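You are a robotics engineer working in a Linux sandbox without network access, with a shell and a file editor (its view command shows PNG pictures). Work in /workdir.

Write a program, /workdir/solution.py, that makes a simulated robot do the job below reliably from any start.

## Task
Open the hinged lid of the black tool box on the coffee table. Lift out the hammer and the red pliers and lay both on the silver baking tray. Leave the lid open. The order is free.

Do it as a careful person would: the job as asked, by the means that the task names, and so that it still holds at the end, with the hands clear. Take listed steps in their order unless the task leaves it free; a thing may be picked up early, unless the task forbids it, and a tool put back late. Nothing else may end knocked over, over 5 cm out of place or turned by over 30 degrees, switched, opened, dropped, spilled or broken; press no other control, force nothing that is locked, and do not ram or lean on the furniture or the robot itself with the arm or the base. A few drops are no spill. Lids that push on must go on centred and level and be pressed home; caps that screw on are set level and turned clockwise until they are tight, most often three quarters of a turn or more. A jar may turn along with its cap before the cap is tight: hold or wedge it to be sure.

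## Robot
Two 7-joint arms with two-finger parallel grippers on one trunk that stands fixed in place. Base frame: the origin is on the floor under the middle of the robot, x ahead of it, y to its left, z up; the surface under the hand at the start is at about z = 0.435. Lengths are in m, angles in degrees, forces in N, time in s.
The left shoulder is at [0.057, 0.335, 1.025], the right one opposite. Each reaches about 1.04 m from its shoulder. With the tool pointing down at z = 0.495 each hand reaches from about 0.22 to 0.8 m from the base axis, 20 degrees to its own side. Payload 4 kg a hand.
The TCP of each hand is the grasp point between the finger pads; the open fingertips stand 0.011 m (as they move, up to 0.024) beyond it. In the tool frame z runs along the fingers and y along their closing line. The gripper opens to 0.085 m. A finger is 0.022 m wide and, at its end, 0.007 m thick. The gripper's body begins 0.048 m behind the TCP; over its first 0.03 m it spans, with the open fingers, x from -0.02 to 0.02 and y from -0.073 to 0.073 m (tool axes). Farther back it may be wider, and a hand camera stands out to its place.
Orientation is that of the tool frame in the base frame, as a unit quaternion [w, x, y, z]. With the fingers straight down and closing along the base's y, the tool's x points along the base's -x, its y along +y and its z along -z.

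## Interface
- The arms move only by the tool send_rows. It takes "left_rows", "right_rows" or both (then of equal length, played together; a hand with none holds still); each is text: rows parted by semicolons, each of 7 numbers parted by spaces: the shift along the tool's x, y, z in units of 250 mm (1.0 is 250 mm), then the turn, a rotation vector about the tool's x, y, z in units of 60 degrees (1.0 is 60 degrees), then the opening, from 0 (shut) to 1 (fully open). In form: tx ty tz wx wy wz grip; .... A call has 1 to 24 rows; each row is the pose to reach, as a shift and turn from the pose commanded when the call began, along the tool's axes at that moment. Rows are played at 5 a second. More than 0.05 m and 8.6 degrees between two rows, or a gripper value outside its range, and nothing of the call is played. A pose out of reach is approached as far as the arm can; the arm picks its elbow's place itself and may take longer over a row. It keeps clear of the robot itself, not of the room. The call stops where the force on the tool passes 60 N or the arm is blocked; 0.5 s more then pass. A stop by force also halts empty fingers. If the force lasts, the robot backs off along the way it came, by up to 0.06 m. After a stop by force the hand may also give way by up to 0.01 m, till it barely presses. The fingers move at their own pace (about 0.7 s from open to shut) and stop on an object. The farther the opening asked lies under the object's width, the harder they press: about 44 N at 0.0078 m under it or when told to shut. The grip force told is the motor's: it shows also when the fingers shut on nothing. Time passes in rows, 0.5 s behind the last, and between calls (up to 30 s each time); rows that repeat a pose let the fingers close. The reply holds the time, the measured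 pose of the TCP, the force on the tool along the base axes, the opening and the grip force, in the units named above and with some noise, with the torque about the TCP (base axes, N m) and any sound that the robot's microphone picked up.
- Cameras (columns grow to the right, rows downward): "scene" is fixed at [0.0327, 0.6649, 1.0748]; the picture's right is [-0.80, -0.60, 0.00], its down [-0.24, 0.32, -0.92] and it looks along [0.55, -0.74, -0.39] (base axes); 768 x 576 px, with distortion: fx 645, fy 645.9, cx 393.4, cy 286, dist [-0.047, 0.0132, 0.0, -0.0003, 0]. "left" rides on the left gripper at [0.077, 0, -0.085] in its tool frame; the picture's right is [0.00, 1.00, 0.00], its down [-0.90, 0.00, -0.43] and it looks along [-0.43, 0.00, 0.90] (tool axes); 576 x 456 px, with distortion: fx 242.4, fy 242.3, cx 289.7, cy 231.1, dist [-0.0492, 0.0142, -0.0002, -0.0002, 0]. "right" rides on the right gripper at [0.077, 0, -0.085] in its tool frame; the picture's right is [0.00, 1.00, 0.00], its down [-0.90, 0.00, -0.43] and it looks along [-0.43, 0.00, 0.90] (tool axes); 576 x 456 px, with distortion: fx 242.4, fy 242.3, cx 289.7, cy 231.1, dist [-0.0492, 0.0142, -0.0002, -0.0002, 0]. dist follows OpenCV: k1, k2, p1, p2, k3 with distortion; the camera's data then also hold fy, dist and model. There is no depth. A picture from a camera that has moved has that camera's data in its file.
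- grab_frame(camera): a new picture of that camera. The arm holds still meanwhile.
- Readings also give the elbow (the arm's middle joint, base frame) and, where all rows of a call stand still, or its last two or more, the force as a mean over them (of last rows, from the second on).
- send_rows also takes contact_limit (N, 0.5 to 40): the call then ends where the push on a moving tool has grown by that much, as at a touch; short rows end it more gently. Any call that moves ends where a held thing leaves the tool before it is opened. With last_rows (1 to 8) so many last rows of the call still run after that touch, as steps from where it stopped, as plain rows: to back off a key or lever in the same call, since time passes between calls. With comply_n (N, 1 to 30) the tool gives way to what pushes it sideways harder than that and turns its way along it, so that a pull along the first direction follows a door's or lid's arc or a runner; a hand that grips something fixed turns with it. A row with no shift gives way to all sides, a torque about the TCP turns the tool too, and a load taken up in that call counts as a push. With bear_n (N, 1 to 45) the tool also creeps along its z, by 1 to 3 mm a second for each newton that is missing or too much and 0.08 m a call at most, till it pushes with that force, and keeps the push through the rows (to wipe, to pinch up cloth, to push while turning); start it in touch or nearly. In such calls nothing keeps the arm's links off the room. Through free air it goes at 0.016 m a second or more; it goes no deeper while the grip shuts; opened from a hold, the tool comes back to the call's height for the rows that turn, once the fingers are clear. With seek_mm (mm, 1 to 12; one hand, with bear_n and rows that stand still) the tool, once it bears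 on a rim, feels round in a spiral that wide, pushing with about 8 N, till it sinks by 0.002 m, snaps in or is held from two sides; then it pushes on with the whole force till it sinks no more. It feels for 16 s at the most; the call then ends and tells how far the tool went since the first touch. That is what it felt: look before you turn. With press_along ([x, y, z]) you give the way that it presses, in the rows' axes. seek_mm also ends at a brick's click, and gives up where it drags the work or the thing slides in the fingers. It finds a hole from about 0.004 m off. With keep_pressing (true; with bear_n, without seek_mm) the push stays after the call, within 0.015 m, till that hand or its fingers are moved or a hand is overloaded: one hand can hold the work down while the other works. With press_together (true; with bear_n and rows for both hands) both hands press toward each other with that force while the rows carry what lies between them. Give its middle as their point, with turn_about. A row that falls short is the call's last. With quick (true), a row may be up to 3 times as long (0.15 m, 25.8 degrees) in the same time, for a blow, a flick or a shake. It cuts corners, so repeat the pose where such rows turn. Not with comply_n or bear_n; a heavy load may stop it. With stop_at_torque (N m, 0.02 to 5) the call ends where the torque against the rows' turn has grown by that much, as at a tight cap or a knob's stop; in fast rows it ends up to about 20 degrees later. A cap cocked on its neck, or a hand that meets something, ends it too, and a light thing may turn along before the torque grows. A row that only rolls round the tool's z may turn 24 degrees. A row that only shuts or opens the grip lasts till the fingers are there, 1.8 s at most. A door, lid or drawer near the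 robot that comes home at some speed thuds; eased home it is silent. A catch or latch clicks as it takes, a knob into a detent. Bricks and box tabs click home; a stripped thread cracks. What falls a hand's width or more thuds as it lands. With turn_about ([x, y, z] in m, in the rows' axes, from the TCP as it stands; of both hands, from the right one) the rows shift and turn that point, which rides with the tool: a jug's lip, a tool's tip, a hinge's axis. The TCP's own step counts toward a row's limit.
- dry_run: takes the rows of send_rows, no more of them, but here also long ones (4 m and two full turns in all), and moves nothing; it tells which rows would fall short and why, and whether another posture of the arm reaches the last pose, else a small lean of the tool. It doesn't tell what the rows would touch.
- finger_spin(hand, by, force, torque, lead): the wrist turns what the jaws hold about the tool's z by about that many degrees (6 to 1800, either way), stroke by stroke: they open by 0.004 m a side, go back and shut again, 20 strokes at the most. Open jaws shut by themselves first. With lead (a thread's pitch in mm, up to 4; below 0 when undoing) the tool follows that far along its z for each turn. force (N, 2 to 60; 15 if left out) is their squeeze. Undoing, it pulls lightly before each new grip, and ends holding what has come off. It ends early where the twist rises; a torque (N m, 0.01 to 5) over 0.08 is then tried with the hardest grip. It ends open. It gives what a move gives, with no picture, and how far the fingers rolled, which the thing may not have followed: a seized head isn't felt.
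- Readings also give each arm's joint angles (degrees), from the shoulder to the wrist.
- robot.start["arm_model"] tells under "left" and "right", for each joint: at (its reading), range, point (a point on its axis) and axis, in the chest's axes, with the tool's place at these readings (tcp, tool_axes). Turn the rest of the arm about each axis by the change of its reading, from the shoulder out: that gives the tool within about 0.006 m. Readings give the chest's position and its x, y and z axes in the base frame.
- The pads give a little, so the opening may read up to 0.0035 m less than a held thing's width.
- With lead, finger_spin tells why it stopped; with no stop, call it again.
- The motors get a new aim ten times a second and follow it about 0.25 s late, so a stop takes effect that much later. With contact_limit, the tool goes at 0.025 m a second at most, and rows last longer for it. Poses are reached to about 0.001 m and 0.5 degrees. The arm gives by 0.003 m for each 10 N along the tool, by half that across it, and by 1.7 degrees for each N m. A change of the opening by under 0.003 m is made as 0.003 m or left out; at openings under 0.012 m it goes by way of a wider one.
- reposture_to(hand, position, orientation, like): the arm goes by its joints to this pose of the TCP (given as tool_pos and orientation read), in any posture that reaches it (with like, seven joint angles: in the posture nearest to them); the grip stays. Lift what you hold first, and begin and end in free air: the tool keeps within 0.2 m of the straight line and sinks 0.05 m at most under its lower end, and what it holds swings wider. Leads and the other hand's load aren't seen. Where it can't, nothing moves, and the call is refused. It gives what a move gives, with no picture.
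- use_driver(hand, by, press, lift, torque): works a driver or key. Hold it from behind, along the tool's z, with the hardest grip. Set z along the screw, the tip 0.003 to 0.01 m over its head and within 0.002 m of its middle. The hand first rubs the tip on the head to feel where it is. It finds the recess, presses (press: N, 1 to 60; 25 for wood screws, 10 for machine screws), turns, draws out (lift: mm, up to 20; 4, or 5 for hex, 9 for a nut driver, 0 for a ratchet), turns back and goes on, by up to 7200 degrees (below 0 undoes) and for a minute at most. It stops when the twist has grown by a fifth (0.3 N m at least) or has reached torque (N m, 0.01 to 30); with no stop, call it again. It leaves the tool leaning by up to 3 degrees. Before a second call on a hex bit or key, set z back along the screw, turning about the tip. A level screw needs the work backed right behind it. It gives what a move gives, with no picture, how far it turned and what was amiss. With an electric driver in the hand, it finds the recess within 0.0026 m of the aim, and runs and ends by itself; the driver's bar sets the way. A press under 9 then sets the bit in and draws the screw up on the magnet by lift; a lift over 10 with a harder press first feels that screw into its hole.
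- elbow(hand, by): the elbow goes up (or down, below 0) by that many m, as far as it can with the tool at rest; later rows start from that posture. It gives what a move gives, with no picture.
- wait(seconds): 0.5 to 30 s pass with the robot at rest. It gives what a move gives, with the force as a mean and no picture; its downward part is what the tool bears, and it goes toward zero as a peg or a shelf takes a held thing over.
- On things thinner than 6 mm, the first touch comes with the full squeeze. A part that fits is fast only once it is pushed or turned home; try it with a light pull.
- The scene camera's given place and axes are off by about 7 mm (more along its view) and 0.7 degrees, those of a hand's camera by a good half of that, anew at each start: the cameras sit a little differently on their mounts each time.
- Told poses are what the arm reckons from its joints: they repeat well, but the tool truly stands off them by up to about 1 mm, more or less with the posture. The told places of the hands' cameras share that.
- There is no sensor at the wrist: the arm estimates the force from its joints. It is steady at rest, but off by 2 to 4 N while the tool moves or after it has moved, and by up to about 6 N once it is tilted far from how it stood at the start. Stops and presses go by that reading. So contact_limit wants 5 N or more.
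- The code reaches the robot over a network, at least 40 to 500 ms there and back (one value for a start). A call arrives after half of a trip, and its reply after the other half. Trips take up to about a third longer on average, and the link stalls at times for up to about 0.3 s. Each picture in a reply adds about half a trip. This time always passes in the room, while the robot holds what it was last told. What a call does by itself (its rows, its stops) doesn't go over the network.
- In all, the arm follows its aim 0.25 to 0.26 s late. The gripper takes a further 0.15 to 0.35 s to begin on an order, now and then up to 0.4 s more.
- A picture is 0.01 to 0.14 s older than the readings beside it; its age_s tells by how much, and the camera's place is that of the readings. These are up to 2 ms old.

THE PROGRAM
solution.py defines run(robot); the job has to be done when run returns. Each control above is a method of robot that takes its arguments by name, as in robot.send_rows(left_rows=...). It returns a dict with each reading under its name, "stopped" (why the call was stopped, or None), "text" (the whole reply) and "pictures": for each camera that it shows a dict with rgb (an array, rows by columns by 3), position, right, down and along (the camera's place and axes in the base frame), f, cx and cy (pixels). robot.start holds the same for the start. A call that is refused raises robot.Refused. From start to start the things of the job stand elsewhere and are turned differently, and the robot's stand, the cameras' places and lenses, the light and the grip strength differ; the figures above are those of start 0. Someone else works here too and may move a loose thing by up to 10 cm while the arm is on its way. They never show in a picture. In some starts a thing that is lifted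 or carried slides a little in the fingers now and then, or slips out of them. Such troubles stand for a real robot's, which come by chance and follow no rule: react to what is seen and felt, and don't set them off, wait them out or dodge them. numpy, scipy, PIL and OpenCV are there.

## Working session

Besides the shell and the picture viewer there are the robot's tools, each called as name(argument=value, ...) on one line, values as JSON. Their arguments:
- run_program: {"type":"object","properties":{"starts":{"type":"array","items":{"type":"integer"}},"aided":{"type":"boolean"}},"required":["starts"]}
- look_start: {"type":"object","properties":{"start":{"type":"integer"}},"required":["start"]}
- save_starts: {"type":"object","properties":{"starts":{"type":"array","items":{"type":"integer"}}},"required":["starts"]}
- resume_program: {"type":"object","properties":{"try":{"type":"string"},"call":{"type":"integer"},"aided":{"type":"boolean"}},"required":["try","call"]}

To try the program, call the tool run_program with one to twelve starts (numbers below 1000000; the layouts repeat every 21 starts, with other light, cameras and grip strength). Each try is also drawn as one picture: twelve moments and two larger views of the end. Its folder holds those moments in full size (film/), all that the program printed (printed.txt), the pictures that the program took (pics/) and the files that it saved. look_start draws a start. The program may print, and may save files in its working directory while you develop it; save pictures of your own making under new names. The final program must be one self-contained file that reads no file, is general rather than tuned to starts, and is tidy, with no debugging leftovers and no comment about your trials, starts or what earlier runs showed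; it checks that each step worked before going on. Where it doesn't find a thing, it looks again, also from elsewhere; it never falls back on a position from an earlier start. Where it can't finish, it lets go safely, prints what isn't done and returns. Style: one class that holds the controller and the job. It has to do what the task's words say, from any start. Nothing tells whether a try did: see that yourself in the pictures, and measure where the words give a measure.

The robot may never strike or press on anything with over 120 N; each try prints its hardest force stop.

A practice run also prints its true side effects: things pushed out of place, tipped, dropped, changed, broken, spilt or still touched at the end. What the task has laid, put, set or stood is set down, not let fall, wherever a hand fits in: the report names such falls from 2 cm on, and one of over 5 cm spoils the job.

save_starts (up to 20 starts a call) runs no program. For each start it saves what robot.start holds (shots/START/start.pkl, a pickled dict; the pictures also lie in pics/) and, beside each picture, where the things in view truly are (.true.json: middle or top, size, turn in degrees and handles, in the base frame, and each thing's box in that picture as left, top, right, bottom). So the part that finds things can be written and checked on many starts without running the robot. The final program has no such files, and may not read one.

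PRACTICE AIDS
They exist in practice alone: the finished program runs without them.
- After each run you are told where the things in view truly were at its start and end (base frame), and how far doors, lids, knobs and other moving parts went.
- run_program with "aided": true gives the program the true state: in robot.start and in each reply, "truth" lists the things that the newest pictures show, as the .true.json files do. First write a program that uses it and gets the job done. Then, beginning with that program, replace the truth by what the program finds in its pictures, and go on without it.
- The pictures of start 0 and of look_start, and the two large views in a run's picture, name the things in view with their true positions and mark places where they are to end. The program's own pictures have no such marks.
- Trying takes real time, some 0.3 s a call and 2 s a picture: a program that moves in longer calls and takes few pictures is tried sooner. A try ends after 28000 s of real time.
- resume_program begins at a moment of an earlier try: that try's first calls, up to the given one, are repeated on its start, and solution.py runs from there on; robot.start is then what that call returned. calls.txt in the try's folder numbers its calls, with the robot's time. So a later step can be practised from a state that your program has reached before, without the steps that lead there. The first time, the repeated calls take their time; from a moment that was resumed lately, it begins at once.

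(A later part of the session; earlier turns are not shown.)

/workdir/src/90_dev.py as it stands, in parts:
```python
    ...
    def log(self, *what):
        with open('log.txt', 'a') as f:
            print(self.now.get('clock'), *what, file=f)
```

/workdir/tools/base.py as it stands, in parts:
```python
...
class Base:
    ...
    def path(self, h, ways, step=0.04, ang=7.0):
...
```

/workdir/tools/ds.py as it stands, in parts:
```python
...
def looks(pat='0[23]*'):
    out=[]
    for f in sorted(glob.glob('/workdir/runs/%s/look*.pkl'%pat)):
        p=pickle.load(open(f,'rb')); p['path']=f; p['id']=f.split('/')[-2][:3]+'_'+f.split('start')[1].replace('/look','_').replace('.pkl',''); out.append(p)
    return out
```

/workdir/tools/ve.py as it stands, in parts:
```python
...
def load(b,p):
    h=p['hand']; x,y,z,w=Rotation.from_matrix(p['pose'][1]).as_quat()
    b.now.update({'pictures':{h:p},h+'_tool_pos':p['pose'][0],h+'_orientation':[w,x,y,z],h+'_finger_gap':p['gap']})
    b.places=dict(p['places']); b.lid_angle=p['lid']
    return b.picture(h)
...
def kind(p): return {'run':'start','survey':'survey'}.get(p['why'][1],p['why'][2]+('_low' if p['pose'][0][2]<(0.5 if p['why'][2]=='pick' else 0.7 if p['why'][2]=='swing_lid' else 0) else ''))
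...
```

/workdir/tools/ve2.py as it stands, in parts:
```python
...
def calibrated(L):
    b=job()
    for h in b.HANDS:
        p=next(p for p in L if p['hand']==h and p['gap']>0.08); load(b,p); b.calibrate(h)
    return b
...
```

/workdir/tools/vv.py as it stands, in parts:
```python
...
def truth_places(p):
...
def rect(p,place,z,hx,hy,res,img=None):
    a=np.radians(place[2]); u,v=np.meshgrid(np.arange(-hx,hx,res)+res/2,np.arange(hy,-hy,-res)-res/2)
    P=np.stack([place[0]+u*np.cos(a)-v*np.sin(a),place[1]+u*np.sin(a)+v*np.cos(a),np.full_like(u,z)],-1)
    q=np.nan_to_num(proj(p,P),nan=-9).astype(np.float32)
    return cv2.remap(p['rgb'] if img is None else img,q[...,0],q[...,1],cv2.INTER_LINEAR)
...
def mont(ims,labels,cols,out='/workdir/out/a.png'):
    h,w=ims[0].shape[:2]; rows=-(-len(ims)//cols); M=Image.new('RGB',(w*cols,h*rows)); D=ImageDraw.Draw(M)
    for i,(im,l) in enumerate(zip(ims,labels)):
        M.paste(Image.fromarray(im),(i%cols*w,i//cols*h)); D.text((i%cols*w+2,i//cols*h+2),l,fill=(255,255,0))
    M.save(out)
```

```bash
cd /workdir; cut -c1-170 runs/031_start150/log.txt; grep -h "spot\|close" runs/031_start15[123]/log.txt | cut -c1-130
```

```text
0.0   spot 03 box whole 0.61 part 1.09 [0.5784 0.1076 1.0203]  
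0.0   spot 04 box whole 1.01 part 1.47 [0.5667 0.1124 0.7179]  
0.0   spot 03 tray whole 0.52 part 1.22 [0.7131 0.3041 1.371 ]  err [349.8 484.9] -2.6
0.0   spot 04 tray whole 1.38 part 1.50 [ 0.3949 -0.2067  3.8226]  err [-3.3 -2.5] -0.2
0.0 choose right 0.13 0.1 [-2.0, 22.0, -30.0, 121.0, 17.0, 41.0, 141.0]
9.2   spot 05 tray whole 1.43 part 1.61 [ 0.3949 -0.2052  3.8992]  err [-3.2 -0.9] -0.1
9.2 choose left 0.15 0.11 [7.0, 43.0, -30.0, 83.0, 23.0, 60.0, 138.0]
9.2 choose right 0.28 0.0 [-73.0, 39.0, -75.0, 99.0, -141.0, -73.0, -11.0]
24.3   spot 06 box whole 1.51 part 1.78 [0.5719 0.1064 0.0635]  err [-0.1 -3.6] 0.1
24.3   spot 06 open box whole 0.41 part 0.59 [0.5645 0.097  0.2452]  err [ -7.5 -13. ] 0.2
27.8 choose right 0.25 0.15 [-5.0, 41.0, -30.0, 103.0, -27.0, 33.0, 95.0]
27.8 choose left 0.29 0.0 [-73.0, 39.0, -75.0, 99.0, -141.0, -73.0, -11.0]
48.1   close 07 box whole 0.76 part 1.45 [0.5742 0.1149 0.7049]  err [2.2 4.9] 0.7
60.2 choose left 1.19 -0.27 [-63.0, 81.0, -75.0, 104.0, -161.0, -36.0, -78.0]
67.2   close 08 box whole 0.96 part 1.28 [ 0.5743  0.0988 -0.4779]  err [  2.3 -11.2] -0.5
79.7 pry left [0.5456, 0.214, 0.5324] F [-4.0, 25.2, -4.4] T [0.1, -0.01, -0.99] gap 0.0867 [-56.9, 120.0, -64.6, 79.2, -140.2, -35.5, -60.0] [[-70.2, 90.7, 521.0], [19.8
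85.2 pry left [0.5417, 0.2099, 0.5459] F [-3.1, 29.1, -5.7] T [0.56, 0.24, -0.89] gap 0.0864 [-65.0, 124.7, -62.4, 87.0, -141.1, -24.9, -35.8] [[-66.7, 86.8, 518.7], [5.5
96.4 choose left 0.23 0.06 [8.0, 44.0, -30.0, 81.0, 23.0, 61.0, 138.0]
96.4 choose right 0.25 0.0 [-73.0, 39.0, -75.0, 99.0, -141.0, -73.0, -11.0]
116.1   spot 09 box whole 1.49 part 1.75 [ 0.5782  0.105  -1.1911]  err [ 3.3 -4.9] -0.2
116.1   spot 09 open box whole 0.44 part 0.48 [ 0.5379  0.1824 -0.4605]  err [-38.3  71.7] 0.5
120.0 choose right 0.56 0.06 [26.0, 56.0, -45.0, 65.0, -131.0, -67.0, -73.0]
120.0 choose left 0.29 0.0 [-73.0, 39.0, -75.0, 99.0, -141.0, -73.0, -11.0]
140.7   close 10 box whole 1.21 part 1.87 [ 0.5764  0.1081 -2.4167]  err [ 1.4 -1.9] -1.4
148.2 bar right [0.5478, 0.1078, 0.6456] F [0.5, 1.9, -0.1] T [0.44, -0.24, -0.03] gap 0.0221 
150.4 bar up right [0.5475, 0.0968, 0.6571] F [0.8, 3.1, -1.6] T [0.22, 0.08, 0.08] gap 0.0221 [ 0.5  1.9 -0.1] 9.140810057745012 
160.3 swung right [0.5434, -0.104, 0.6487] F [-3.4, 0.2, -3.0] T [-0.22, -0.28, -0.17] gap 0.0221 102.63330278356985 
165.8 choose left 0.36 0.22 [8.0, 45.0, -30.0, 80.0, 24.0, 62.0, 138.0]
165.8 choose right 0.2 0.0 [-20.0, 18.0, 10.0, 101.0, -4.0, 61.0, -148.0]
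181.8   spot 11 box whole 0.72 part 1.06 [ 0.5886  0.0839 -1.3371]  err [ 13.9 -17.9] -0.3
181.8   spot 11 open box whole 1.87 part 1.65 [ 0.5722  0.0995 -0.8081]  err [-2.7 -2.5] 0.2
181.8 choose left 0.01 0.01 [8.0, 44.0, -30.0, 81.0, 24.0, 61.0, 137.0]
186.7   spot 12 box whole 0.83 part 1.14 [ 0.5879  0.082  -0.7235]  err [ 13.2 -19.8] 0.3
186.7   spot 12 open box whole 1.84 part 1.64 [ 0.5721  0.0994 -0.7391]  err [-2.8 -2.7] 0.3
186.7   spot 12 pliers whole 2.00 part 1.57 [ 0.5749  0.1572 -0.673 ]  err [ 0.1 -3.8] 0.3
186.7   spot 12 hammer whole 2.07 part 1.66 [ 0.576   0.0722 -0.4834]  err [ 2.1 -4.7] 0.5
186.7 choose left 1.05 0.68 [7.0, 37.0, -30.0, 96.0, 14.0, 48.0, -40.0]
208.8   close 13 hammer whole 1.33 part 1.46 [ 0.5771  0.0784 -0.4223]  err [3.1 1.4] 0.6
219.4 at hammer left [0.4817, 0.082, 0.4641] F [-0.4, 0.5, 2.3] T [0.07, 0.12, -0.03] gap 0.0483 [-0.0004 -0.0001 -0.0004] stopped in row 6 (left hand): the force on the 
219.4   close 14 hammer whole 0.51 part 1.48 [ 0.5654  0.0779 -0.0409]  err [-8.6  0.8] 1.0
221.5 shut left [0.482, 0.0815, 0.4652] F [-1.2, -0.3, 4.2] T [0.01, -0.16, -0.1] gap 0.0245 20.9 
236.4   close 15 tray whole 0.74 part 1.55 [ 0.4044 -0.2027  4.0182]  err [6.5 0.9] 0.0
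247.2 down left [0.3026, -0.238, 0.4651] F [-1.1, 0.0, -1.7] T [0.09, -0.21, 0.0] gap 0.0245 [0.0007 0.0006 0.0006] stopped in row 9 (left hand): the force on the tool ch
248.8 carried left [0.3026, -0.2381, 0.4651] F [-1.8, -0.1, 0.0] T [0.08, -0.22, 0.03] gap 0.0479 True 
254.6 choose left 0.19 0.04 [47.0, 54.0, -30.0, 60.0, 25.0, 72.0, 106.0]
266.8   spot 16 tray whole 1.56 part 1.70 [ 0.3956 -0.2082  4.7994]  err [-2.7 -4. ] 0.8
266.8   spot 16 hammer whole 1.14 part 1.23 [ 0.3945 -0.239   4.5529]  err [-0.8 -5. ] 1.6
266.8 choose left 0.21 0.18 [9.0, 44.0, -30.0, 81.0, 24.0, 61.0, 137.0]
272.8   spot 17 box whole 0.42 part 0.86 [0.585  0.1771 0.3105]  err [ 8.7 75.2] 1.3
272.8   spot 17 open box whole 1.86 part 1.64 [ 0.5716  0.0995 -0.695 ]  err [-3.3 -2.6] 0.3
272.8   spot 17 pliers whole 1.99 part 1.56 [ 0.5749  0.1572 -0.6988]  err [ 0.1 -3.8] 0.3
272.8 choose left 2.16 1.63 [13.0, 56.0, -30.0, 59.0, 31.0, 86.0, 146.0]
295.0   close 18 pliers whole 1.88 part 1.57 [ 0.5767  0.1594 -0.6315]  err [ 1.9 -1.6] 0.4
305.6 at pliers left [0.5886, 0.1363, 0.4671] F [-0.8, 0.7, 0.9] T [-0.09, -0.16, -0.09] gap 0.0286 [ 0.0011 -0.0002 -0.001 ] stopped in row 6 (left hand): the force on t
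305.6   close 19 pliers whole 1.11 part 1.32 [ 0.5749  0.1605 -1.0882]  err [ 0.1 -0.5] -0.1
307.6 shut left [0.5882, 0.1372, 0.4678] F [-0.2, 2.2, 0.4] T [0.06, -0.17, -0.15] gap 0.0156 21.4 
318.0 down left [0.5187, 0.0992, 0.4679] F [0.3, 0.9, -1.3] T [-0.22, 0.01, -0.07] gap 0.0156 [ 0.001  -0.0001 -0.0002] stopped in row 10 (left hand): the force on the to
319.4 carried left [0.5179, 0.0992, 0.4677] F [0.3, 0.5, 0.5] T [-0.02, 0.05, -0.05] gap 0.0279 True 
325.3 choose left 0.03 0.02 [9.0, 44.0, -30.0, 81.0, 23.0, 61.0, 137.0]
329.5   spot 20 box whole 0.41 part 0.71 [0.5841 0.1472 0.3843]  err [ 8.3 45.3] 1.4
329.5   spot 20 open box whole 1.81 part 1.61 [ 0.5716  0.0996 -0.734 ]  err [-3.4 -2.5] 0.3
329.5   spot 20 pliers whole 1.96 part 1.58 [ 0.5053  0.1172 -0.5764]  err [-0.7 -4.8] -0.6
329.5 choose right 1.13 0.72 [29.0, 53.0, -30.0, 63.0, 23.0, 66.0, -64.0]
329.5 choose left 0.29 0.0 [-73.0, 39.0, -75.0, 99.0, -141.0, -73.0, -11.0]
361.1   close 21 pliers whole 1.96 part 1.56 [ 0.5066  0.1237 -1.5522]  err [0.6 1.7] -1.6
371.9 at pliers right [0.5137, 0.1049, 0.464] F [-0.6, -0.7, -1.2] T [0.12, -0.11, 0.02] gap 0.0275 [-0.0002  0.0006 -0.0003] stopped in row 6 (right hand): the force on 
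371.9   close 22 pliers whole 0.12 part 0.34 [ 0.5031  0.1301 -4.6512]  err [-55.8 -34.9] 30.3
371.9 shut right [0.5137, 0.1049, 0.464] F [-0.6, -0.7, -1.2] T [0.12, -0.11, 0.02] gap 0.0275 0.3 
378.1 choose right 0.28 0.02 [31.0, 59.0, -30.0, 49.0, 26.0, 77.0, 126.0]
390.4   spot 23 box whole 0.40 part 0.84 [ 0.5827  0.1797 -0.0603]  err [ 6.3 77.8] 0.9
390.4   spot 23 open box whole 1.82 part 1.62 [ 0.571   0.1027 -1.1823]  err [-4.   0.6] -0.2
390.4   spot 23 pliers whole 1.85 part 1.49 [  0.5607   0.1209 -45.378 ] 9 err [-3.4 -9.4] -10.4
390.4 choose right 2.22 1.94 [29.0, 52.0, -30.0, 64.0, 29.0, 62.0, 59.0]
406.5   close 24 pliers whole 1.89 part 1.53 [  0.5639   0.1216 -44.5276] 9 err [-1.2 -6.9] -9.5
417.2 at pliers right [0.5466, 0.0981, 0.4649] F [0.4, -0.5, -0.3] T [0.06, -0.03, 0.08] gap 0.0275 [ 0.0009  0.0001 -0.0007] stopped in row 6 (right hand): the force on 
417.2   close 25 pliers whole 1.67 part 1.46 [  0.5643   0.1212 -44.5464] 9 err [-0.6 -7.1] -9.5
419.4 shut right [0.5469, 0.0979, 0.4652] F [0.0, -0.5, -0.2] T [0.07, -0.01, -0.03] gap 0.0163 20.7 
434.4   close 26 tray whole 0.69 part 1.23 [ 0.3968 -0.2029  4.0386]  err [-1.1  1.1] 0.0
445.3 down right [0.3621, -0.1955, 0.4654] F [-0.3, -1.3, -0.5] T [0.08, 0.0, 0.13] gap 0.0167 [-0.0009 -0.     -0.0002] stopped in row 10 (right hand): the force on the 
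446.7 carried right [0.362, -0.1955, 0.4654] F [-0.3, -1.3, 0.8] T [0.09, -0.02, 0.12] gap 0.0275 True 
452.8 choose right 0.05 0.02 [-2.0, 22.0, -30.0, 121.0, 17.0, 41.0, 141.0]
457.4   spot 27 tray whole 1.50 part 1.64 [ 0.3953 -0.2038  4.2501]  err [-2.7  0.4] 0.3
457.4   spot 27 hammer whole 1.15 part 1.30 [ 0.3935 -0.235   4.0632]  err [-1.6 -0.9] 1.1
457.4   spot 27 pliers whole 1.75 part 1.50 [ 0.3514 -0.1704  1.9314] 6 err [-5.3 -2.8] -6.1
457.4 choose left 0.36 0.22 [8.0, 44.0, -30.0, 81.0, 23.0, 61.0, 137.0]
457.4 choose right 0.28 0.0 [-73.0, 39.0, -75.0, 99.0, -141.0, -73.0, -11.0]
473.7 choose right 0.36 0.18 [31.0, 59.0, -30.0, 48.0, 26.0, 78.0, 126.0]
485.4   spot 28 box whole 0.40 part 0.86 [ 0.5835  0.1807 -0.0322]  err [ 7.2 78.8] 1.0
485.4   spot 28 open box whole 1.83 part 1.62 [ 0.571   0.1025 -1.2711]  err [-4.   0.5] -0.3
485.4 choose right 0.24 0.18 [-2.0, 22.0, -30.0, 121.0, 17.0, 41.0, 141.0]
493.4   spot 29 tray whole 1.52 part 1.66 [ 0.395  -0.2038  4.238 ]  err [-2.9  0.4] 0.2
493.4   spot 29 pliers whole 1.72 part 1.49 [ 0.354  -0.172   3.7209] 6 err [-3.  -4.7] -4.3
493.4   spot 29 hammer whole 1.12 part 1.30 [ 0.3932 -0.235   4.0617]  err [-1.8 -0.9] 1.1
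493.4 choose right 0.0 0.0 [-2.0, 22.0, -30.0, 121.0, 17.0, 41.0, 141.0]
501.1   spot 30 tray whole 1.52 part 1.66 [ 0.3952 -0.2037  4.257 ]  err [-2.8  0.5] 0.3
501.1   spot 30 hammer whole 1.11 part 1.29 [ 0.3934 -0.2349  4.0744]  err [-1.6 -0.8] 1.1
501.1   spot 30 pliers whole 1.71 part 1.49 [ 0.354  -0.1721  3.7643] 6 err [-3.  -4.8] -4.2
501.1 choose right 0.28 0.0 [-73.0, 39.0, -75.0, 99.0, -141.0, -73.0, -11.0]
0.0   spot 03 box whole 0.98 part 1.49 [ 0.6899  0.0548 -1.0072]  
0.0   spot 04 box whole 0.68 part 1.37 [ 0.6932  0.0617 -0.0254]  
0.0   spot 03 tray whole 0.44 part 1.21 [ 0.6855  0.2536 -0.0058]  err [185.4 472. ] -13.0
0.0   spot 04 tray whole 1.49 part 1.64 [ 0.6119 -0.2506 12.6683]  err [ 0.3 -2.7] -0.3
8.4   spot 05 tray whole 1.52 part 1.66 [ 0.6124 -0.2499 12.7085]  err [ 0.9 -2.2] -0.3
23.9   spot 06 box whole 1.66 part 1.85 [ 0.6948  0.0582 -0.5323]  err [ 0.8 -1.8] -0.5
23.9   spot 06 open box whole 0.39 part 0.45 [ 0.6897  0.1346 -2.0356]  err [-4.3 74.6] -2.0
47.1   close 07 box whole 1.00 part 1.59 [ 0.6956  0.0598 -0.1942]  err [ 1.6 -0.2] -0.2
69.3   close 08 box whole 1.10 part 1.45 [ 0.6976  0.0504 -0.3625]  err [ 3.6 -9.6] -0.4
109.7   spot 09 box whole 1.59 part 1.82 [ 0.6967  0.0498 -1.3469]  err [-1.2 -4.2] -0.3
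109.7   spot 09 open box whole 0.40 part 0.61 [ 0.6873  0.0453 -0.3458]  err [-10.5  -8.9] 0.7
132.5   close 10 box whole 1.08 part 1.61 [ 0.7037  0.0505 -1.626 ]  err [ 5.8 -3.4] -0.6
166.7   spot 11 box whole 0.68 part 1.17 [ 0.6474  0.0353 -1.1741]  err [-49.3 -16.6] -0.2
166.7   spot 11 open box whole 1.58 part 1.54 [ 0.6958  0.05   -1.4442]  err [-1.2 -1. ] -0.4
171.1   spot 12 box whole 0.69 part 1.17 [ 0.6467  0.034  -1.6278]  err [-50.  -17.9] -0.6
171.1   spot 12 open box whole 1.59 part 1.56 [ 0.6958  0.0499 -1.4444]  err [-1.2 -1.1] -0.4
171.1   spot 12 pliers whole 1.97 part 1.56 [ 0.7011  0.1083 -1.2972]  err [ 3.3 -0.7] -0.3
171.1   spot 12 hammer whole 1.85 part 1.56 [ 0.7027  0.0239 -1.6576]  err [ 6.8 -2. ] -0.7
192.1   close 13 hammer whole 1.51 part 1.59 [ 0.6971  0.0248 -1.1552]  err [ 1.1 -1.2] -0.2
202.1   close 14 hammer whole 0.67 part 1.51 [ 0.692   0.0247 -1.796 ]  err [-4.  -1.4] -0.8
218.8   close 15 tray whole 0.51 part 1.23 [ 0.614  -0.2498 11.9844]  err [ 2.5 -2.5] -1.0
245.8   spot 16 tray whole 1.42 part 1.64 [ 0.6124 -0.2486 13.038 ]  err [ 1.3 -0.9] 0.0
245.8   spot 16 hammer whole 1.77 part 1.59 [ 0.6231 -0.2953 13.3342]  err [ 1.5 -2.7] 0.3
251.3   spot 17 box whole 0.35 part 0.72 [0.9998 0.0811 4.4906]  err [302.2  35.3] 5.5
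251.3   spot 17 open box whole 1.54 part 1.53 [ 0.6957  0.0498 -1.395 ]  err [-1.3 -1.2] -0.4
251.3   spot 17 pliers whole 1.98 part 1.56 [ 0.7008  0.1084 -1.5129]  err [ 3.  -0.6] -0.5
285.3   close 18 pliers whole 1.79 part 1.67 [ 0.6986  0.1119 -2.1494]  err [0.7 2.9] -1.1
295.1   close 19 pliers whole 1.17 part 1.35 [ 0.6971  0.1108 -2.5725]  err [-0.8  1.8] -1.6
315.5   spot 20 box whole 0.38 part 0.75 [ 0.7028  0.1278 -0.0362]  err [ 4.4 76.9] 1.0
315.5   spot 20 open box whole 1.63 part 1.52 [ 0.6931  0.0496 -1.6524]  err [-3.9 -1.4] -0.7
315.5   spot 20 pliers whole 2.00 part 1.57 [0.6959 0.1093 0.7878]  err [-0.3 -1.7] -0.2
341.1   close 21 pliers whole 1.70 part 1.63 [ 0.6958  0.1128 -0.37  ]  err [-0.3  1.8] -1.4
350.9   close 22 pliers whole 1.08 part 1.38 [ 0.6954  0.1123 -0.0251]  err [-0.8  1.3] -1.0
380.1   spot 23 box whole 0.38 part 0.86 [ 0.6056 -0.026   1.2791]  err [-90.1 -78.5] 2.3
380.1   spot 23 open box whole 1.55 part 1.47 [ 0.6931  0.0495 -1.66  ]  err [-3.8 -1.6] -0.7
380.1   spot 23 pliers whole 1.98 part 1.59 [ 0.6296  0.0702 -0.6   ]  err [-0.4 -1.8] -0.6
408.9   close 24 pliers whole 1.89 part 1.53 [ 0.63    0.0725 -0.9941]  err [-0.   0.5] -1.0
419.0   close 25 pliers whole 1.44 part 1.50 [ 0.6304  0.072  -0.8617]  err [0.4 0. ] -0.9
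435.4   close 26 tray whole 0.94 part 1.54 [ 0.6082 -0.2482 12.7668]  err [-2.8  0.4] -0.2
463.0   spot 27 tray whole 1.48 part 1.68 [ 0.6127 -0.2485 13.0749]  err [ 1.5 -0.8] 0.1
463.0   spot 27 hammer whole 1.78 part 1.59 [ 0.6233 -0.2953 13.3003]  err [ 1.7 -2.8] 0.3
463.0   spot 27 pliers whole 1.71 part 1.47 [ 0.5699 -0.2166 16.2589]  err [-0.1 -2.9] 1.3
472.0   spot 28 box whole 0.29 part 0.69 [1.0017 0.081  4.5094]  err [304.2  35.3] 5.5
472.0   spot 28 open box whole 1.51 part 1.51 [ 0.6956  0.0499 -1.452 ]  err [-1.4 -1.1] -0.5
478.1   spot 29 tray whole 1.49 part 1.67 [ 0.6119 -0.2486 13.0908]  err [ 0.7 -0.8] 0.1
478.1   spot 29 pliers whole 1.73 part 1.49 [ 0.5697 -0.2149 14.1544]  err [ 0.1 -1.2] -0.8
478.1   spot 29 hammer whole 1.78 part 1.59 [ 0.6231 -0.2953 13.2905]  err [ 1.5 -2.7] 0.3
485.0   spot 30 tray whole 1.47 part 1.66 [ 0.6122 -0.2485 13.0421]  err [ 1.  -0.7] 0.0
485.0   spot 30 hammer whole 1.80 part 1.60 [ 0.6228 -0.2949 13.2091]  err [ 1.3 -2.2] 0.2
485.0   spot 30 pliers whole 1.70 part 1.48 [ 0.5692 -0.2152 14.8425]  err [-0.5 -1.4] -0.2
0.0   spot 03 box whole 0.55 part 1.22 [0.6808 0.0644 0.6472]  
0.0   spot 04 box whole 0.83 part 1.46 [0.6682 0.0615 1.1883]  
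0.0   spot 03 tray whole 0.44 part 0.92 [0.4908 0.2614 0.    ]  err [-216.3  503.2] 8.0
0.0   spot 04 tray whole 1.62 part 1.72 [ 0.6355 -0.2695 -7.167 ]  err [ 0.8 -2.4] 0.8
8.1   spot 05 tray whole 1.57 part 1.71 [ 0.6356 -0.27   -7.5225]  err [ 1.  -2.9] 0.5
27.3   spot 06 box whole 1.78 part 1.96 [ 0.677   0.0609 -0.2102]  err [5.  0.9] -0.2
27.3   spot 06 open box whole 0.37 part 0.50 [ 0.666   0.1375 -0.4826]  err [-6.  77.5] -0.5
51.8   close 07 box whole 0.88 part 1.53 [0.672  0.0647 0.2736]  err [0.  4.7] 0.3
74.0   close 08 box whole 0.84 part 1.30 [0.67   0.0619 0.1442]  err [-2.   1.9] 0.1
115.0   spot 09 box whole 1.54 part 1.75 [ 0.6833  0.0543 -1.3023]  err [ 7.3 -1.6] -0.3
115.0   spot 09 open box whole 0.38 part 0.55 [ 0.6813  0.1324 -4.0327]  err [ 3.9 76.5] -3.0
141.4   close 10 box whole 0.93 part 1.61 [ 0.6841  0.0508 -1.8312]  err [ 8.2 -5. ] -0.8
190.8   spot 11 box whole 0.55 part 0.91 [ 0.6835  0.0375 -1.9648]  err [  7.8 -17.3] -1.0
190.8   spot 11 open box whole 1.72 part 1.55 [ 0.6763  0.0559 -1.3044]  err [0.3 0.9] -0.3
195.1   spot 12 box whole 0.58 part 0.97 [ 0.6441  0.0379 -1.7695]  err [-31.6 -17.7] -0.8
195.1   spot 12 open box whole 1.76 part 1.58 [ 0.6764  0.0559 -1.4846]  err [0.3 0.9] -0.5
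195.1   spot 12 pliers whole 1.99 part 1.57 [ 0.6809  0.1153 -1.2105]  err [5.  1.3] -0.2
195.1   spot 12 hammer whole 2.07 part 1.67 [ 0.6809  0.0305 -1.6681]  err [5.9 0.8] 0.3
217.5   close 13 hammer whole 1.41 part 1.60 [ 0.6749  0.0326 -0.7764]  err [-0.2  2.6] 1.2
227.3   close 14 hammer whole 0.86 part 1.63 [ 0.67    0.0316 -1.2371]  err [-5.1  1.4] 0.8
243.0   close 15 tray whole 0.45 part 1.18 [ 0.6363 -0.2623 -7.1432]  err [0.6 4.9] 0.9
269.4   spot 16 tray whole 1.50 part 1.64 [ 0.6349 -0.2696 -7.5137]  err [ 0.3 -2.6] 0.5
269.4   spot 16 hammer whole 1.36 part 1.45 [ 0.6279 -0.3193 -7.5539]  err [ 0.5 -4.3] 0.4
280.3   spot 17 box whole 0.38 part 0.75 [ 0.6337 -0.0222  1.6243]  err [-40.9 -77.9] 2.6
280.3   spot 17 open box whole 1.74 part 1.57 [ 0.6762  0.0559 -1.4138]  err [0.2 0.9] -0.4
280.3   spot 17 pliers whole 1.96 part 1.55 [ 0.6806  0.1152 -1.1392]  err [4.8 1.3] -0.1
305.1   close 18 pliers whole 1.83 part 1.72 [ 0.6777  0.1128 -2.117 ]  err [ 1.8 -1.2] -1.1
315.4   close 19 pliers whole 1.30 part 1.42 [ 0.6784  0.1132 -2.1385]  err [ 2.6 -0.7] -1.1
343.6   spot 20 box whole 0.28 part 0.72 [0.6732 0.1338 0.0343]  err [-4.1 78.8] 1.0
343.6   spot 20 open box whole 1.72 part 1.56 [ 0.6747  0.0567 -1.3509]  err [-1.3  1.7] -0.4
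343.6   spot 20 pliers whole 1.97 part 1.58 [ 0.6115  0.0817 -0.7387]  err [1.5 1.7] -0.7
373.4   close 21 pliers whole 1.93 part 1.54 [ 0.6101  0.0832 -0.7402]  err [0.1 3.2] -0.7
383.3   close 22 pliers whole 1.41 part 1.45 [ 0.6065  0.0829 -1.4288]  err [-3.5  2.9] -1.4
398.5   close 23 tray whole 0.78 part 1.47 [ 0.6345 -0.264  -7.6205]  err [-0.9  2.9] 0.4
425.5   spot 24 tray whole 1.47 part 1.63 [ 0.6352 -0.2698 -7.6544]  err [ 0.6 -2.8] 0.3
425.5   spot 24 hammer whole 1.45 part 1.43 [ 0.6266 -0.3175 -9.0403]  err [-1.  -2.6] -1.0
425.5   spot 24 pliers whole 1.76 part 1.50 [ 0.6758 -0.2485 -7.0835]  err [ 2.2 -2.3] -0.1
439.8   spot 25 box whole 0.33 part 0.76 [ 0.6278  0.1358 -3.1137]  err [-49.6  80. ] -2.1
439.8   spot 25 open box whole 1.72 part 1.56 [ 0.6761  0.0561 -1.335 ]  err [0.1 1.1] -0.3
451.1   spot 26 tray whole 1.49 part 1.65 [ 0.6349 -0.2696 -7.6025]  err [ 0.3 -2.6] 0.4
451.1   spot 26 pliers whole 1.78 part 1.51 [ 0.6747 -0.2483 -6.9152]  err [ 1.1 -2.3] 0.1
451.1   spot 26 hammer whole 1.32 part 1.43 [ 0.6283 -0.319  -7.474 ]  err [ 0.9 -4. ] 0.5
457.9   spot 27 tray whole 1.53 part 1.68 [ 0.6349 -0.2697 -7.6123]  err [ 0.2 -2.7] 0.4
457.9   spot 27 hammer whole 1.37 part 1.45 [ 0.6283 -0.3191 -7.4773]  err [ 0.8 -4. ] 0.5
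457.9   spot 27 pliers whole 1.82 part 1.52 [ 0.6747 -0.2482 -7.0316]  err [ 1.1 -2.2] -0.0
0.0   spot 03 box whole 0.77 part 1.21 [ 0.643   0.1037 -0.2583]  
0.0   spot 04 box whole 0.78 part 1.46 [0.6409 0.1141 1.6744]  
0.0   spot 03 tray whole 0.38 part 0.70 [  0.5557   0.4153 -88.2694]  err [-305.3  569.2] -76.3
0.0   spot 04 tray whole 1.46 part 1.55 [  0.7362  -0.2066 -12.5719]  err [ 0.5 -1.6] -0.6
17.4   spot 05 tray whole 1.55 part 1.58 [  0.7357  -0.2067 -12.3139]  err [ 0.  -1.7] -0.3
27.2   spot 06 box whole 1.56 part 1.74 [ 0.6493  0.1083 -0.433 ]  err [ 4.3 -1.7] -0.4
27.2   spot 06 open box whole 0.40 part 0.49 [ 0.6395  0.1865 -1.5132]  err [-5.5 76.5] -1.5
50.3   close 07 box whole 0.80 part 1.51 [0.6458 0.1149 1.3161]  err [0.8 4.9] 1.3
73.7   close 08 box whole 0.99 part 1.35 [0.6482 0.1025 0.314 ]  err [ 3.2 -7.5] 0.3
116.5   spot 09 box whole 1.32 part 1.60 [ 0.6477  0.104  -1.386 ]  err [-0.2 -4. ] -0.4
116.5   spot 09 open box whole 0.35 part 0.58 [ 0.6393  0.1191 -0.0819]  err [-8.9 11. ] 0.9
142.0   close 10 box whole 1.01 part 1.57 [ 0.6518  0.1043 -1.9731]  err [ 3.8 -3.6] -1.0
184.9   spot 11 box whole 0.67 part 1.09 [ 0.635   0.0874 -1.5549]  err [-11.4 -18. ] 0.4
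184.9   spot 11 open box whole 1.74 part 1.58 [ 0.6455  0.1048 -1.6858]  err [-1.5 -0.2] 0.3
189.7   spot 12 box whole 0.67 part 1.09 [ 0.6349  0.0863 -1.6181]  err [-11.4 -19.2] 0.4
189.7   spot 12 open box whole 1.75 part 1.59 [ 0.6455  0.1044 -1.6635]  err [-1.5 -0.7] 0.3
189.7   spot 12 pliers whole 1.85 part 1.48 [ 0.65    0.1624 -1.3492]  err [ 2.4 -1.5] 0.7
189.7   spot 12 hammer whole 1.99 part 1.59 [ 0.6492  0.078  -2.0624]  err [ 3.3 -2.8] -0.1
217.5   close 13 hammer whole 1.52 part 1.63 [ 0.6499  0.0813 -1.0247]  err [3.9 0.5] 1.0
228.2   close 14 hammer whole 0.63 part 1.51 [ 0.6428  0.0811 -1.3706]  err [-3.2  0. ] 0.6
244.3   close 15 tray whole 0.71 part 1.58 [  0.7364  -0.2031 -11.682 ]  err [-0.  2.] 0.3
275.1   spot 16 tray whole 1.65 part 1.66 [  0.7362  -0.206  -12.746 ]  err [ 0.4 -0.9] 0.3
275.1   spot 16 hammer whole 1.73 part 1.53 [ 0.7296 -0.2227  3.0727]  err [-0.4 -1.7] 1.1
293.4   spot 17 box whole 0.30 part 0.81 [ 0.5411  0.0243 -1.33  ]  err [-103.   -84.3] 0.7
293.4   spot 17 open box whole 1.72 part 1.58 [ 0.6455  0.1044 -1.6635]  err [-1.5 -0.7] 0.3
293.4   spot 17 pliers whole 1.92 part 1.50 [ 0.6482  0.1628 -1.5235]  err [ 0.6 -1.2] 0.5
318.2   close 18 pliers whole 1.84 part 1.59 [ 0.6484  0.1676 -2.6066]  err [0.6 3.6] -0.6
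328.7   close 19 pliers whole 1.12 part 1.44 [ 0.6471  0.1662 -2.3705]  err [-0.7  2.1] -0.4
360.8   spot 20 box whole 0.35 part 0.84 [0.5426 0.0266 0.5   ]  err [-101.6  -82. ] 2.5
360.8   spot 20 open box whole 1.72 part 1.58 [ 0.6453  0.1046 -1.6518]  err [-1.7 -0.4] 0.3
360.8   spot 20 pliers whole 1.94 part 1.55 [ 0.5838  0.1233 -0.8257]  err [ 2.  -1.7] 0.2
390.3   close 21 pliers whole 1.96 part 1.58 [ 0.5846  0.1264 -1.0339]  err [2.8 1.4] -0.0
400.7   close 22 pliers whole 1.41 part 1.48 [ 0.5849  0.1257 -1.0684]  err [3.  0.8] -0.1
417.5   close 23 tray whole 0.54 part 1.34 [  0.7365  -0.2056 -11.4295]  err [ 0.6 -0.5] 1.6
446.0   spot 24 tray whole 1.46 part 1.53 [  0.7367  -0.2061 -12.7506]  err [ 0.9 -0.9] -0.8
446.0   spot 24 hammer whole 1.70 part 1.51 [ 0.7311 -0.2227  2.9301]  err [ 1.  -1.7] 0.9
446.0   spot 24 pliers whole 1.57 part 1.36 [  0.7834  -0.2932 -15.2102]  err [0.7 2.8] -3.2
466.4   spot 25 box whole 0.34 part 0.68 [0.6329 0.1837 1.0354]  err [-16.9  78.1] 3.0
466.4   spot 25 open box whole 1.79 part 1.62 [ 0.6453  0.1046 -1.6518]  err [-1.7 -0.4] 0.3
485.6   spot 26 tray whole 1.51 part 1.57 [  0.7367  -0.206  -12.7311]  err [ 0.9 -0.8] -0.7
485.6   spot 26 pliers whole 1.54 part 1.37 [ 0.7811 -0.2966 -9.9165]  err [-0.9 -1. ] 2.1
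485.6   spot 26 hammer whole 1.70 part 1.51 [ 0.731  -0.223   3.0615]  err [ 0.9 -2. ] 1.1
493.2   spot 27 tray whole 1.51 part 1.58 [  0.7365  -0.2059 -12.7114]  err [ 0.7 -0.8] -0.7
493.2   spot 27 hammer whole 1.68 part 1.50 [ 0.7309 -0.2229  3.1182]  err [ 0.9 -1.9] 1.1
493.2   spot 27 pliers whole 1.53 part 1.37 [  0.7814  -0.2964 -10.1769]  err [-0.6 -0.7] 1.8
```

View /workdir/runs/031_start153/film.png

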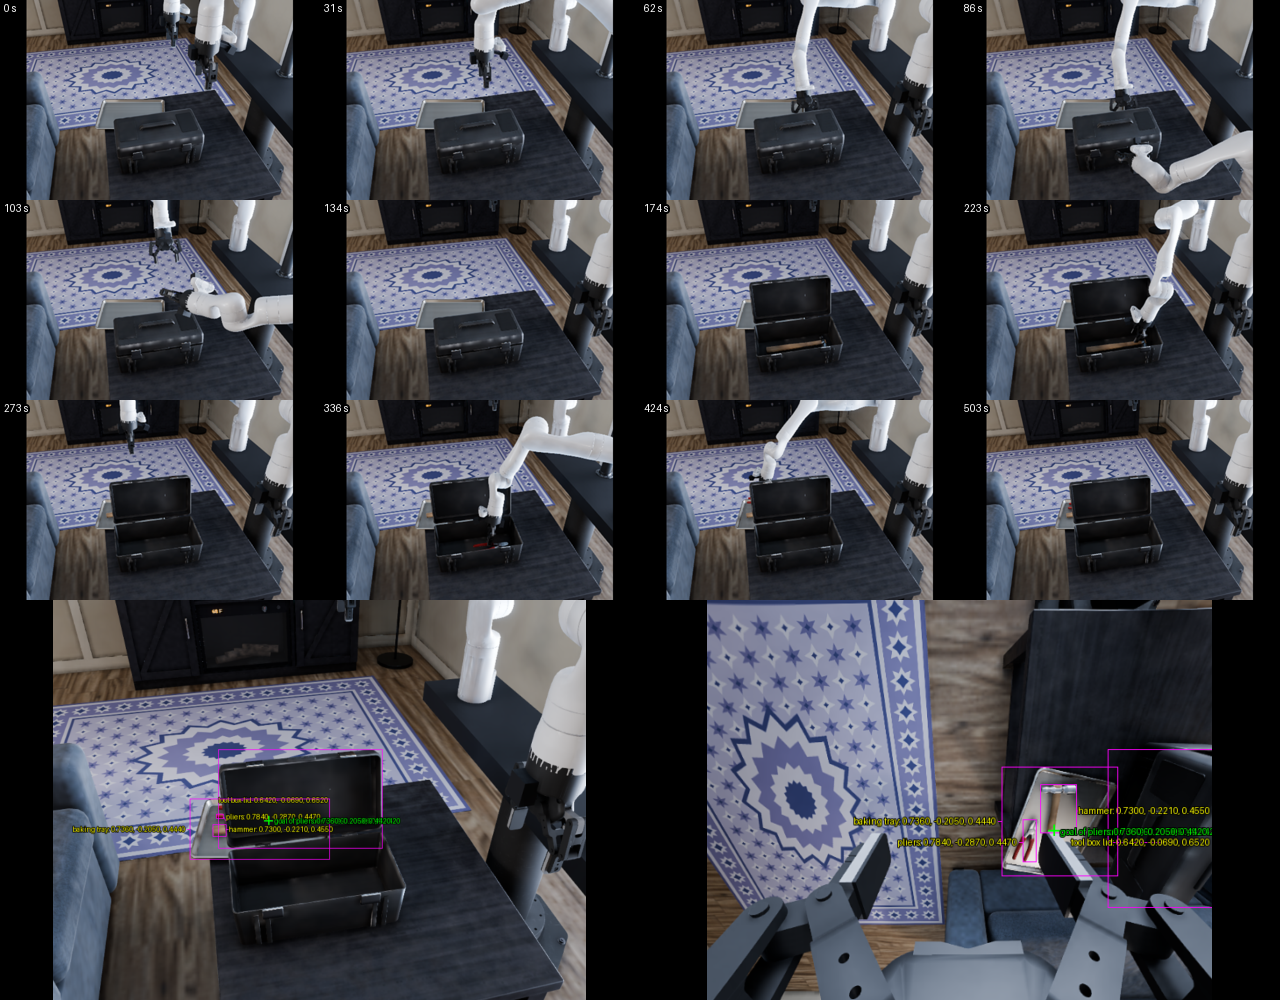

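```bash
cd /workdir/tools; export OMP_NUM_THREADS=1; cat > y1.py <<'E'
from x1 import *
ims=[];lab=[];done=set()
for d in sorted(glob.glob('/workdir/runs/028_*')+glob.glob('/workdir/runs/030_*')):
    n=int(d.split('start')[1])%21
    if n in done: continue
    done.add(n); L=looks(os.path.basename(d)); b=calibrated(L)
    p=[p for p in L if kind(p)=='survey' and 'tray' in p['asked']][-1]
    pic=load(b,p); T=truth_places(p)
    im=gam(rect(pic,(*T['tray'][:2],0),0.435,0.35,0.25,0.002),0.5)
    ims.append(im); lab.append('%d %s'%(n,T['tray'].round(2)))
mont(ims,lab,5)
E
python3 y1.py
```

```text
(no output)
```

View /workdir/out/a.png

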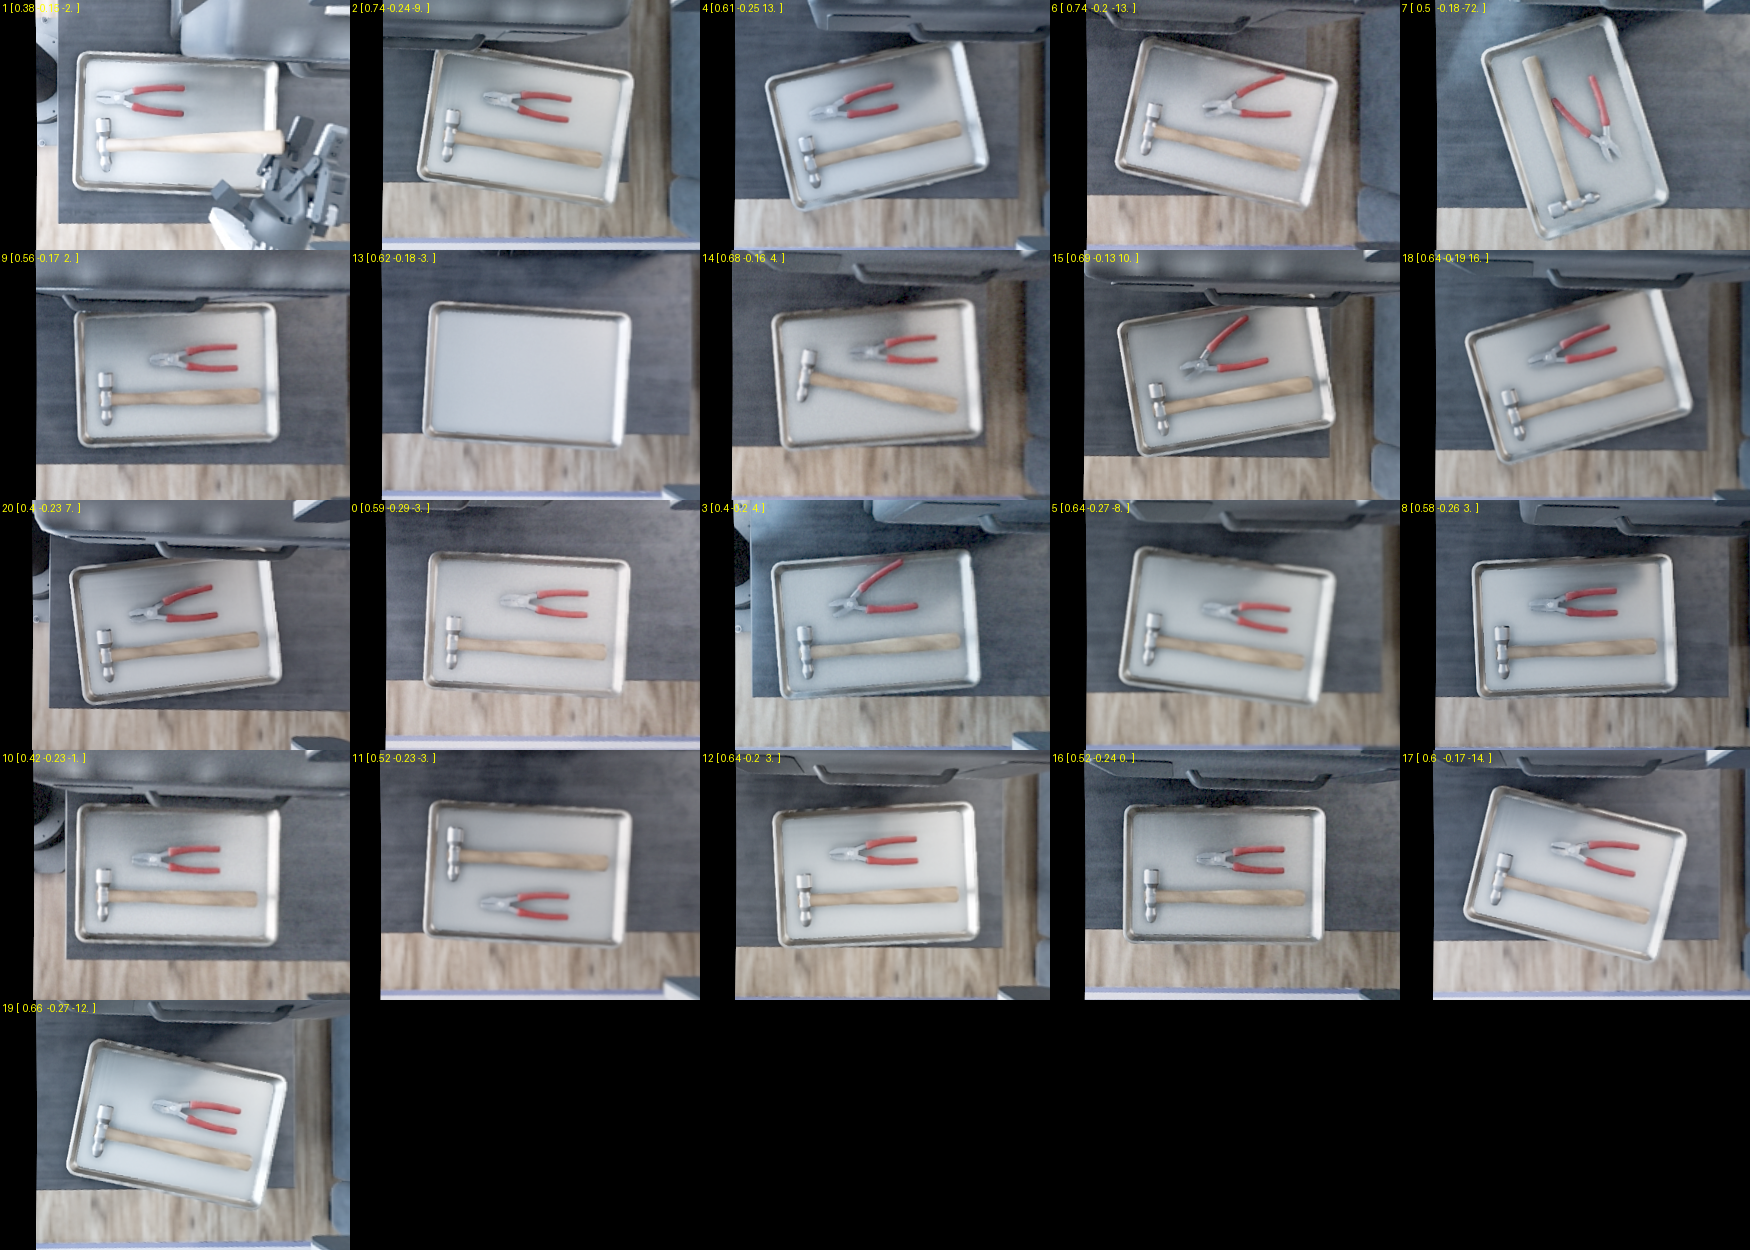

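```bash
cd /workdir/tools; export OMP_NUM_THREADS=1; cat > y2.py <<'E'
from x1 import *
ims=[];lab=[]
for run,k in (('031_start150','16'),('031_start150','27'),('028_start112','16'),('030_start129','16'),('030_start127','16'),('031_start152','16')):
    L=looks(run); b=calibrated(L); p=next(p for p in L if p['id'].endswith(k))
    pic=load(b,p); T=truth_places(p)
    im=rect(pic,T['hammer'],0.456,0.19,0.07,0.0006); ims.append(im); lab.append(p['id'])
    f=np.log(im.astype(np.float32)+12); t=f@np.float32([0.5,0.5,-1]); ims.append(np.dstack([np.clip(128+(t-np.median(t))*400,0,255)]*3).astype(np.uint8)); lab.append('tan')
    print(p['id'],im[116,200:500].mean(0),im[60,200:500].mean(0))
mont(ims,lab,2)
E
python3 y2.py
```

```text
031_150_16 [137.827 131.24  120.113] [127.747 138.423 147.9  ]
031_150_27 [131.003 119.753 106.57 ] [101.07   77.957  88.16 ]
028_112_16 [143.263 135.44  123.523] [153.767 169.647 182.5  ]
030_129_16 [150.977 138.093 124.22 ] [147.64  154.06  161.713]
030_127_16 [139.223 124.5   111.723] [152.767 164.703 177.583]
031_152_16 [137.253 120.423 100.72 ] [125.087 136.443 145.46 ]
```

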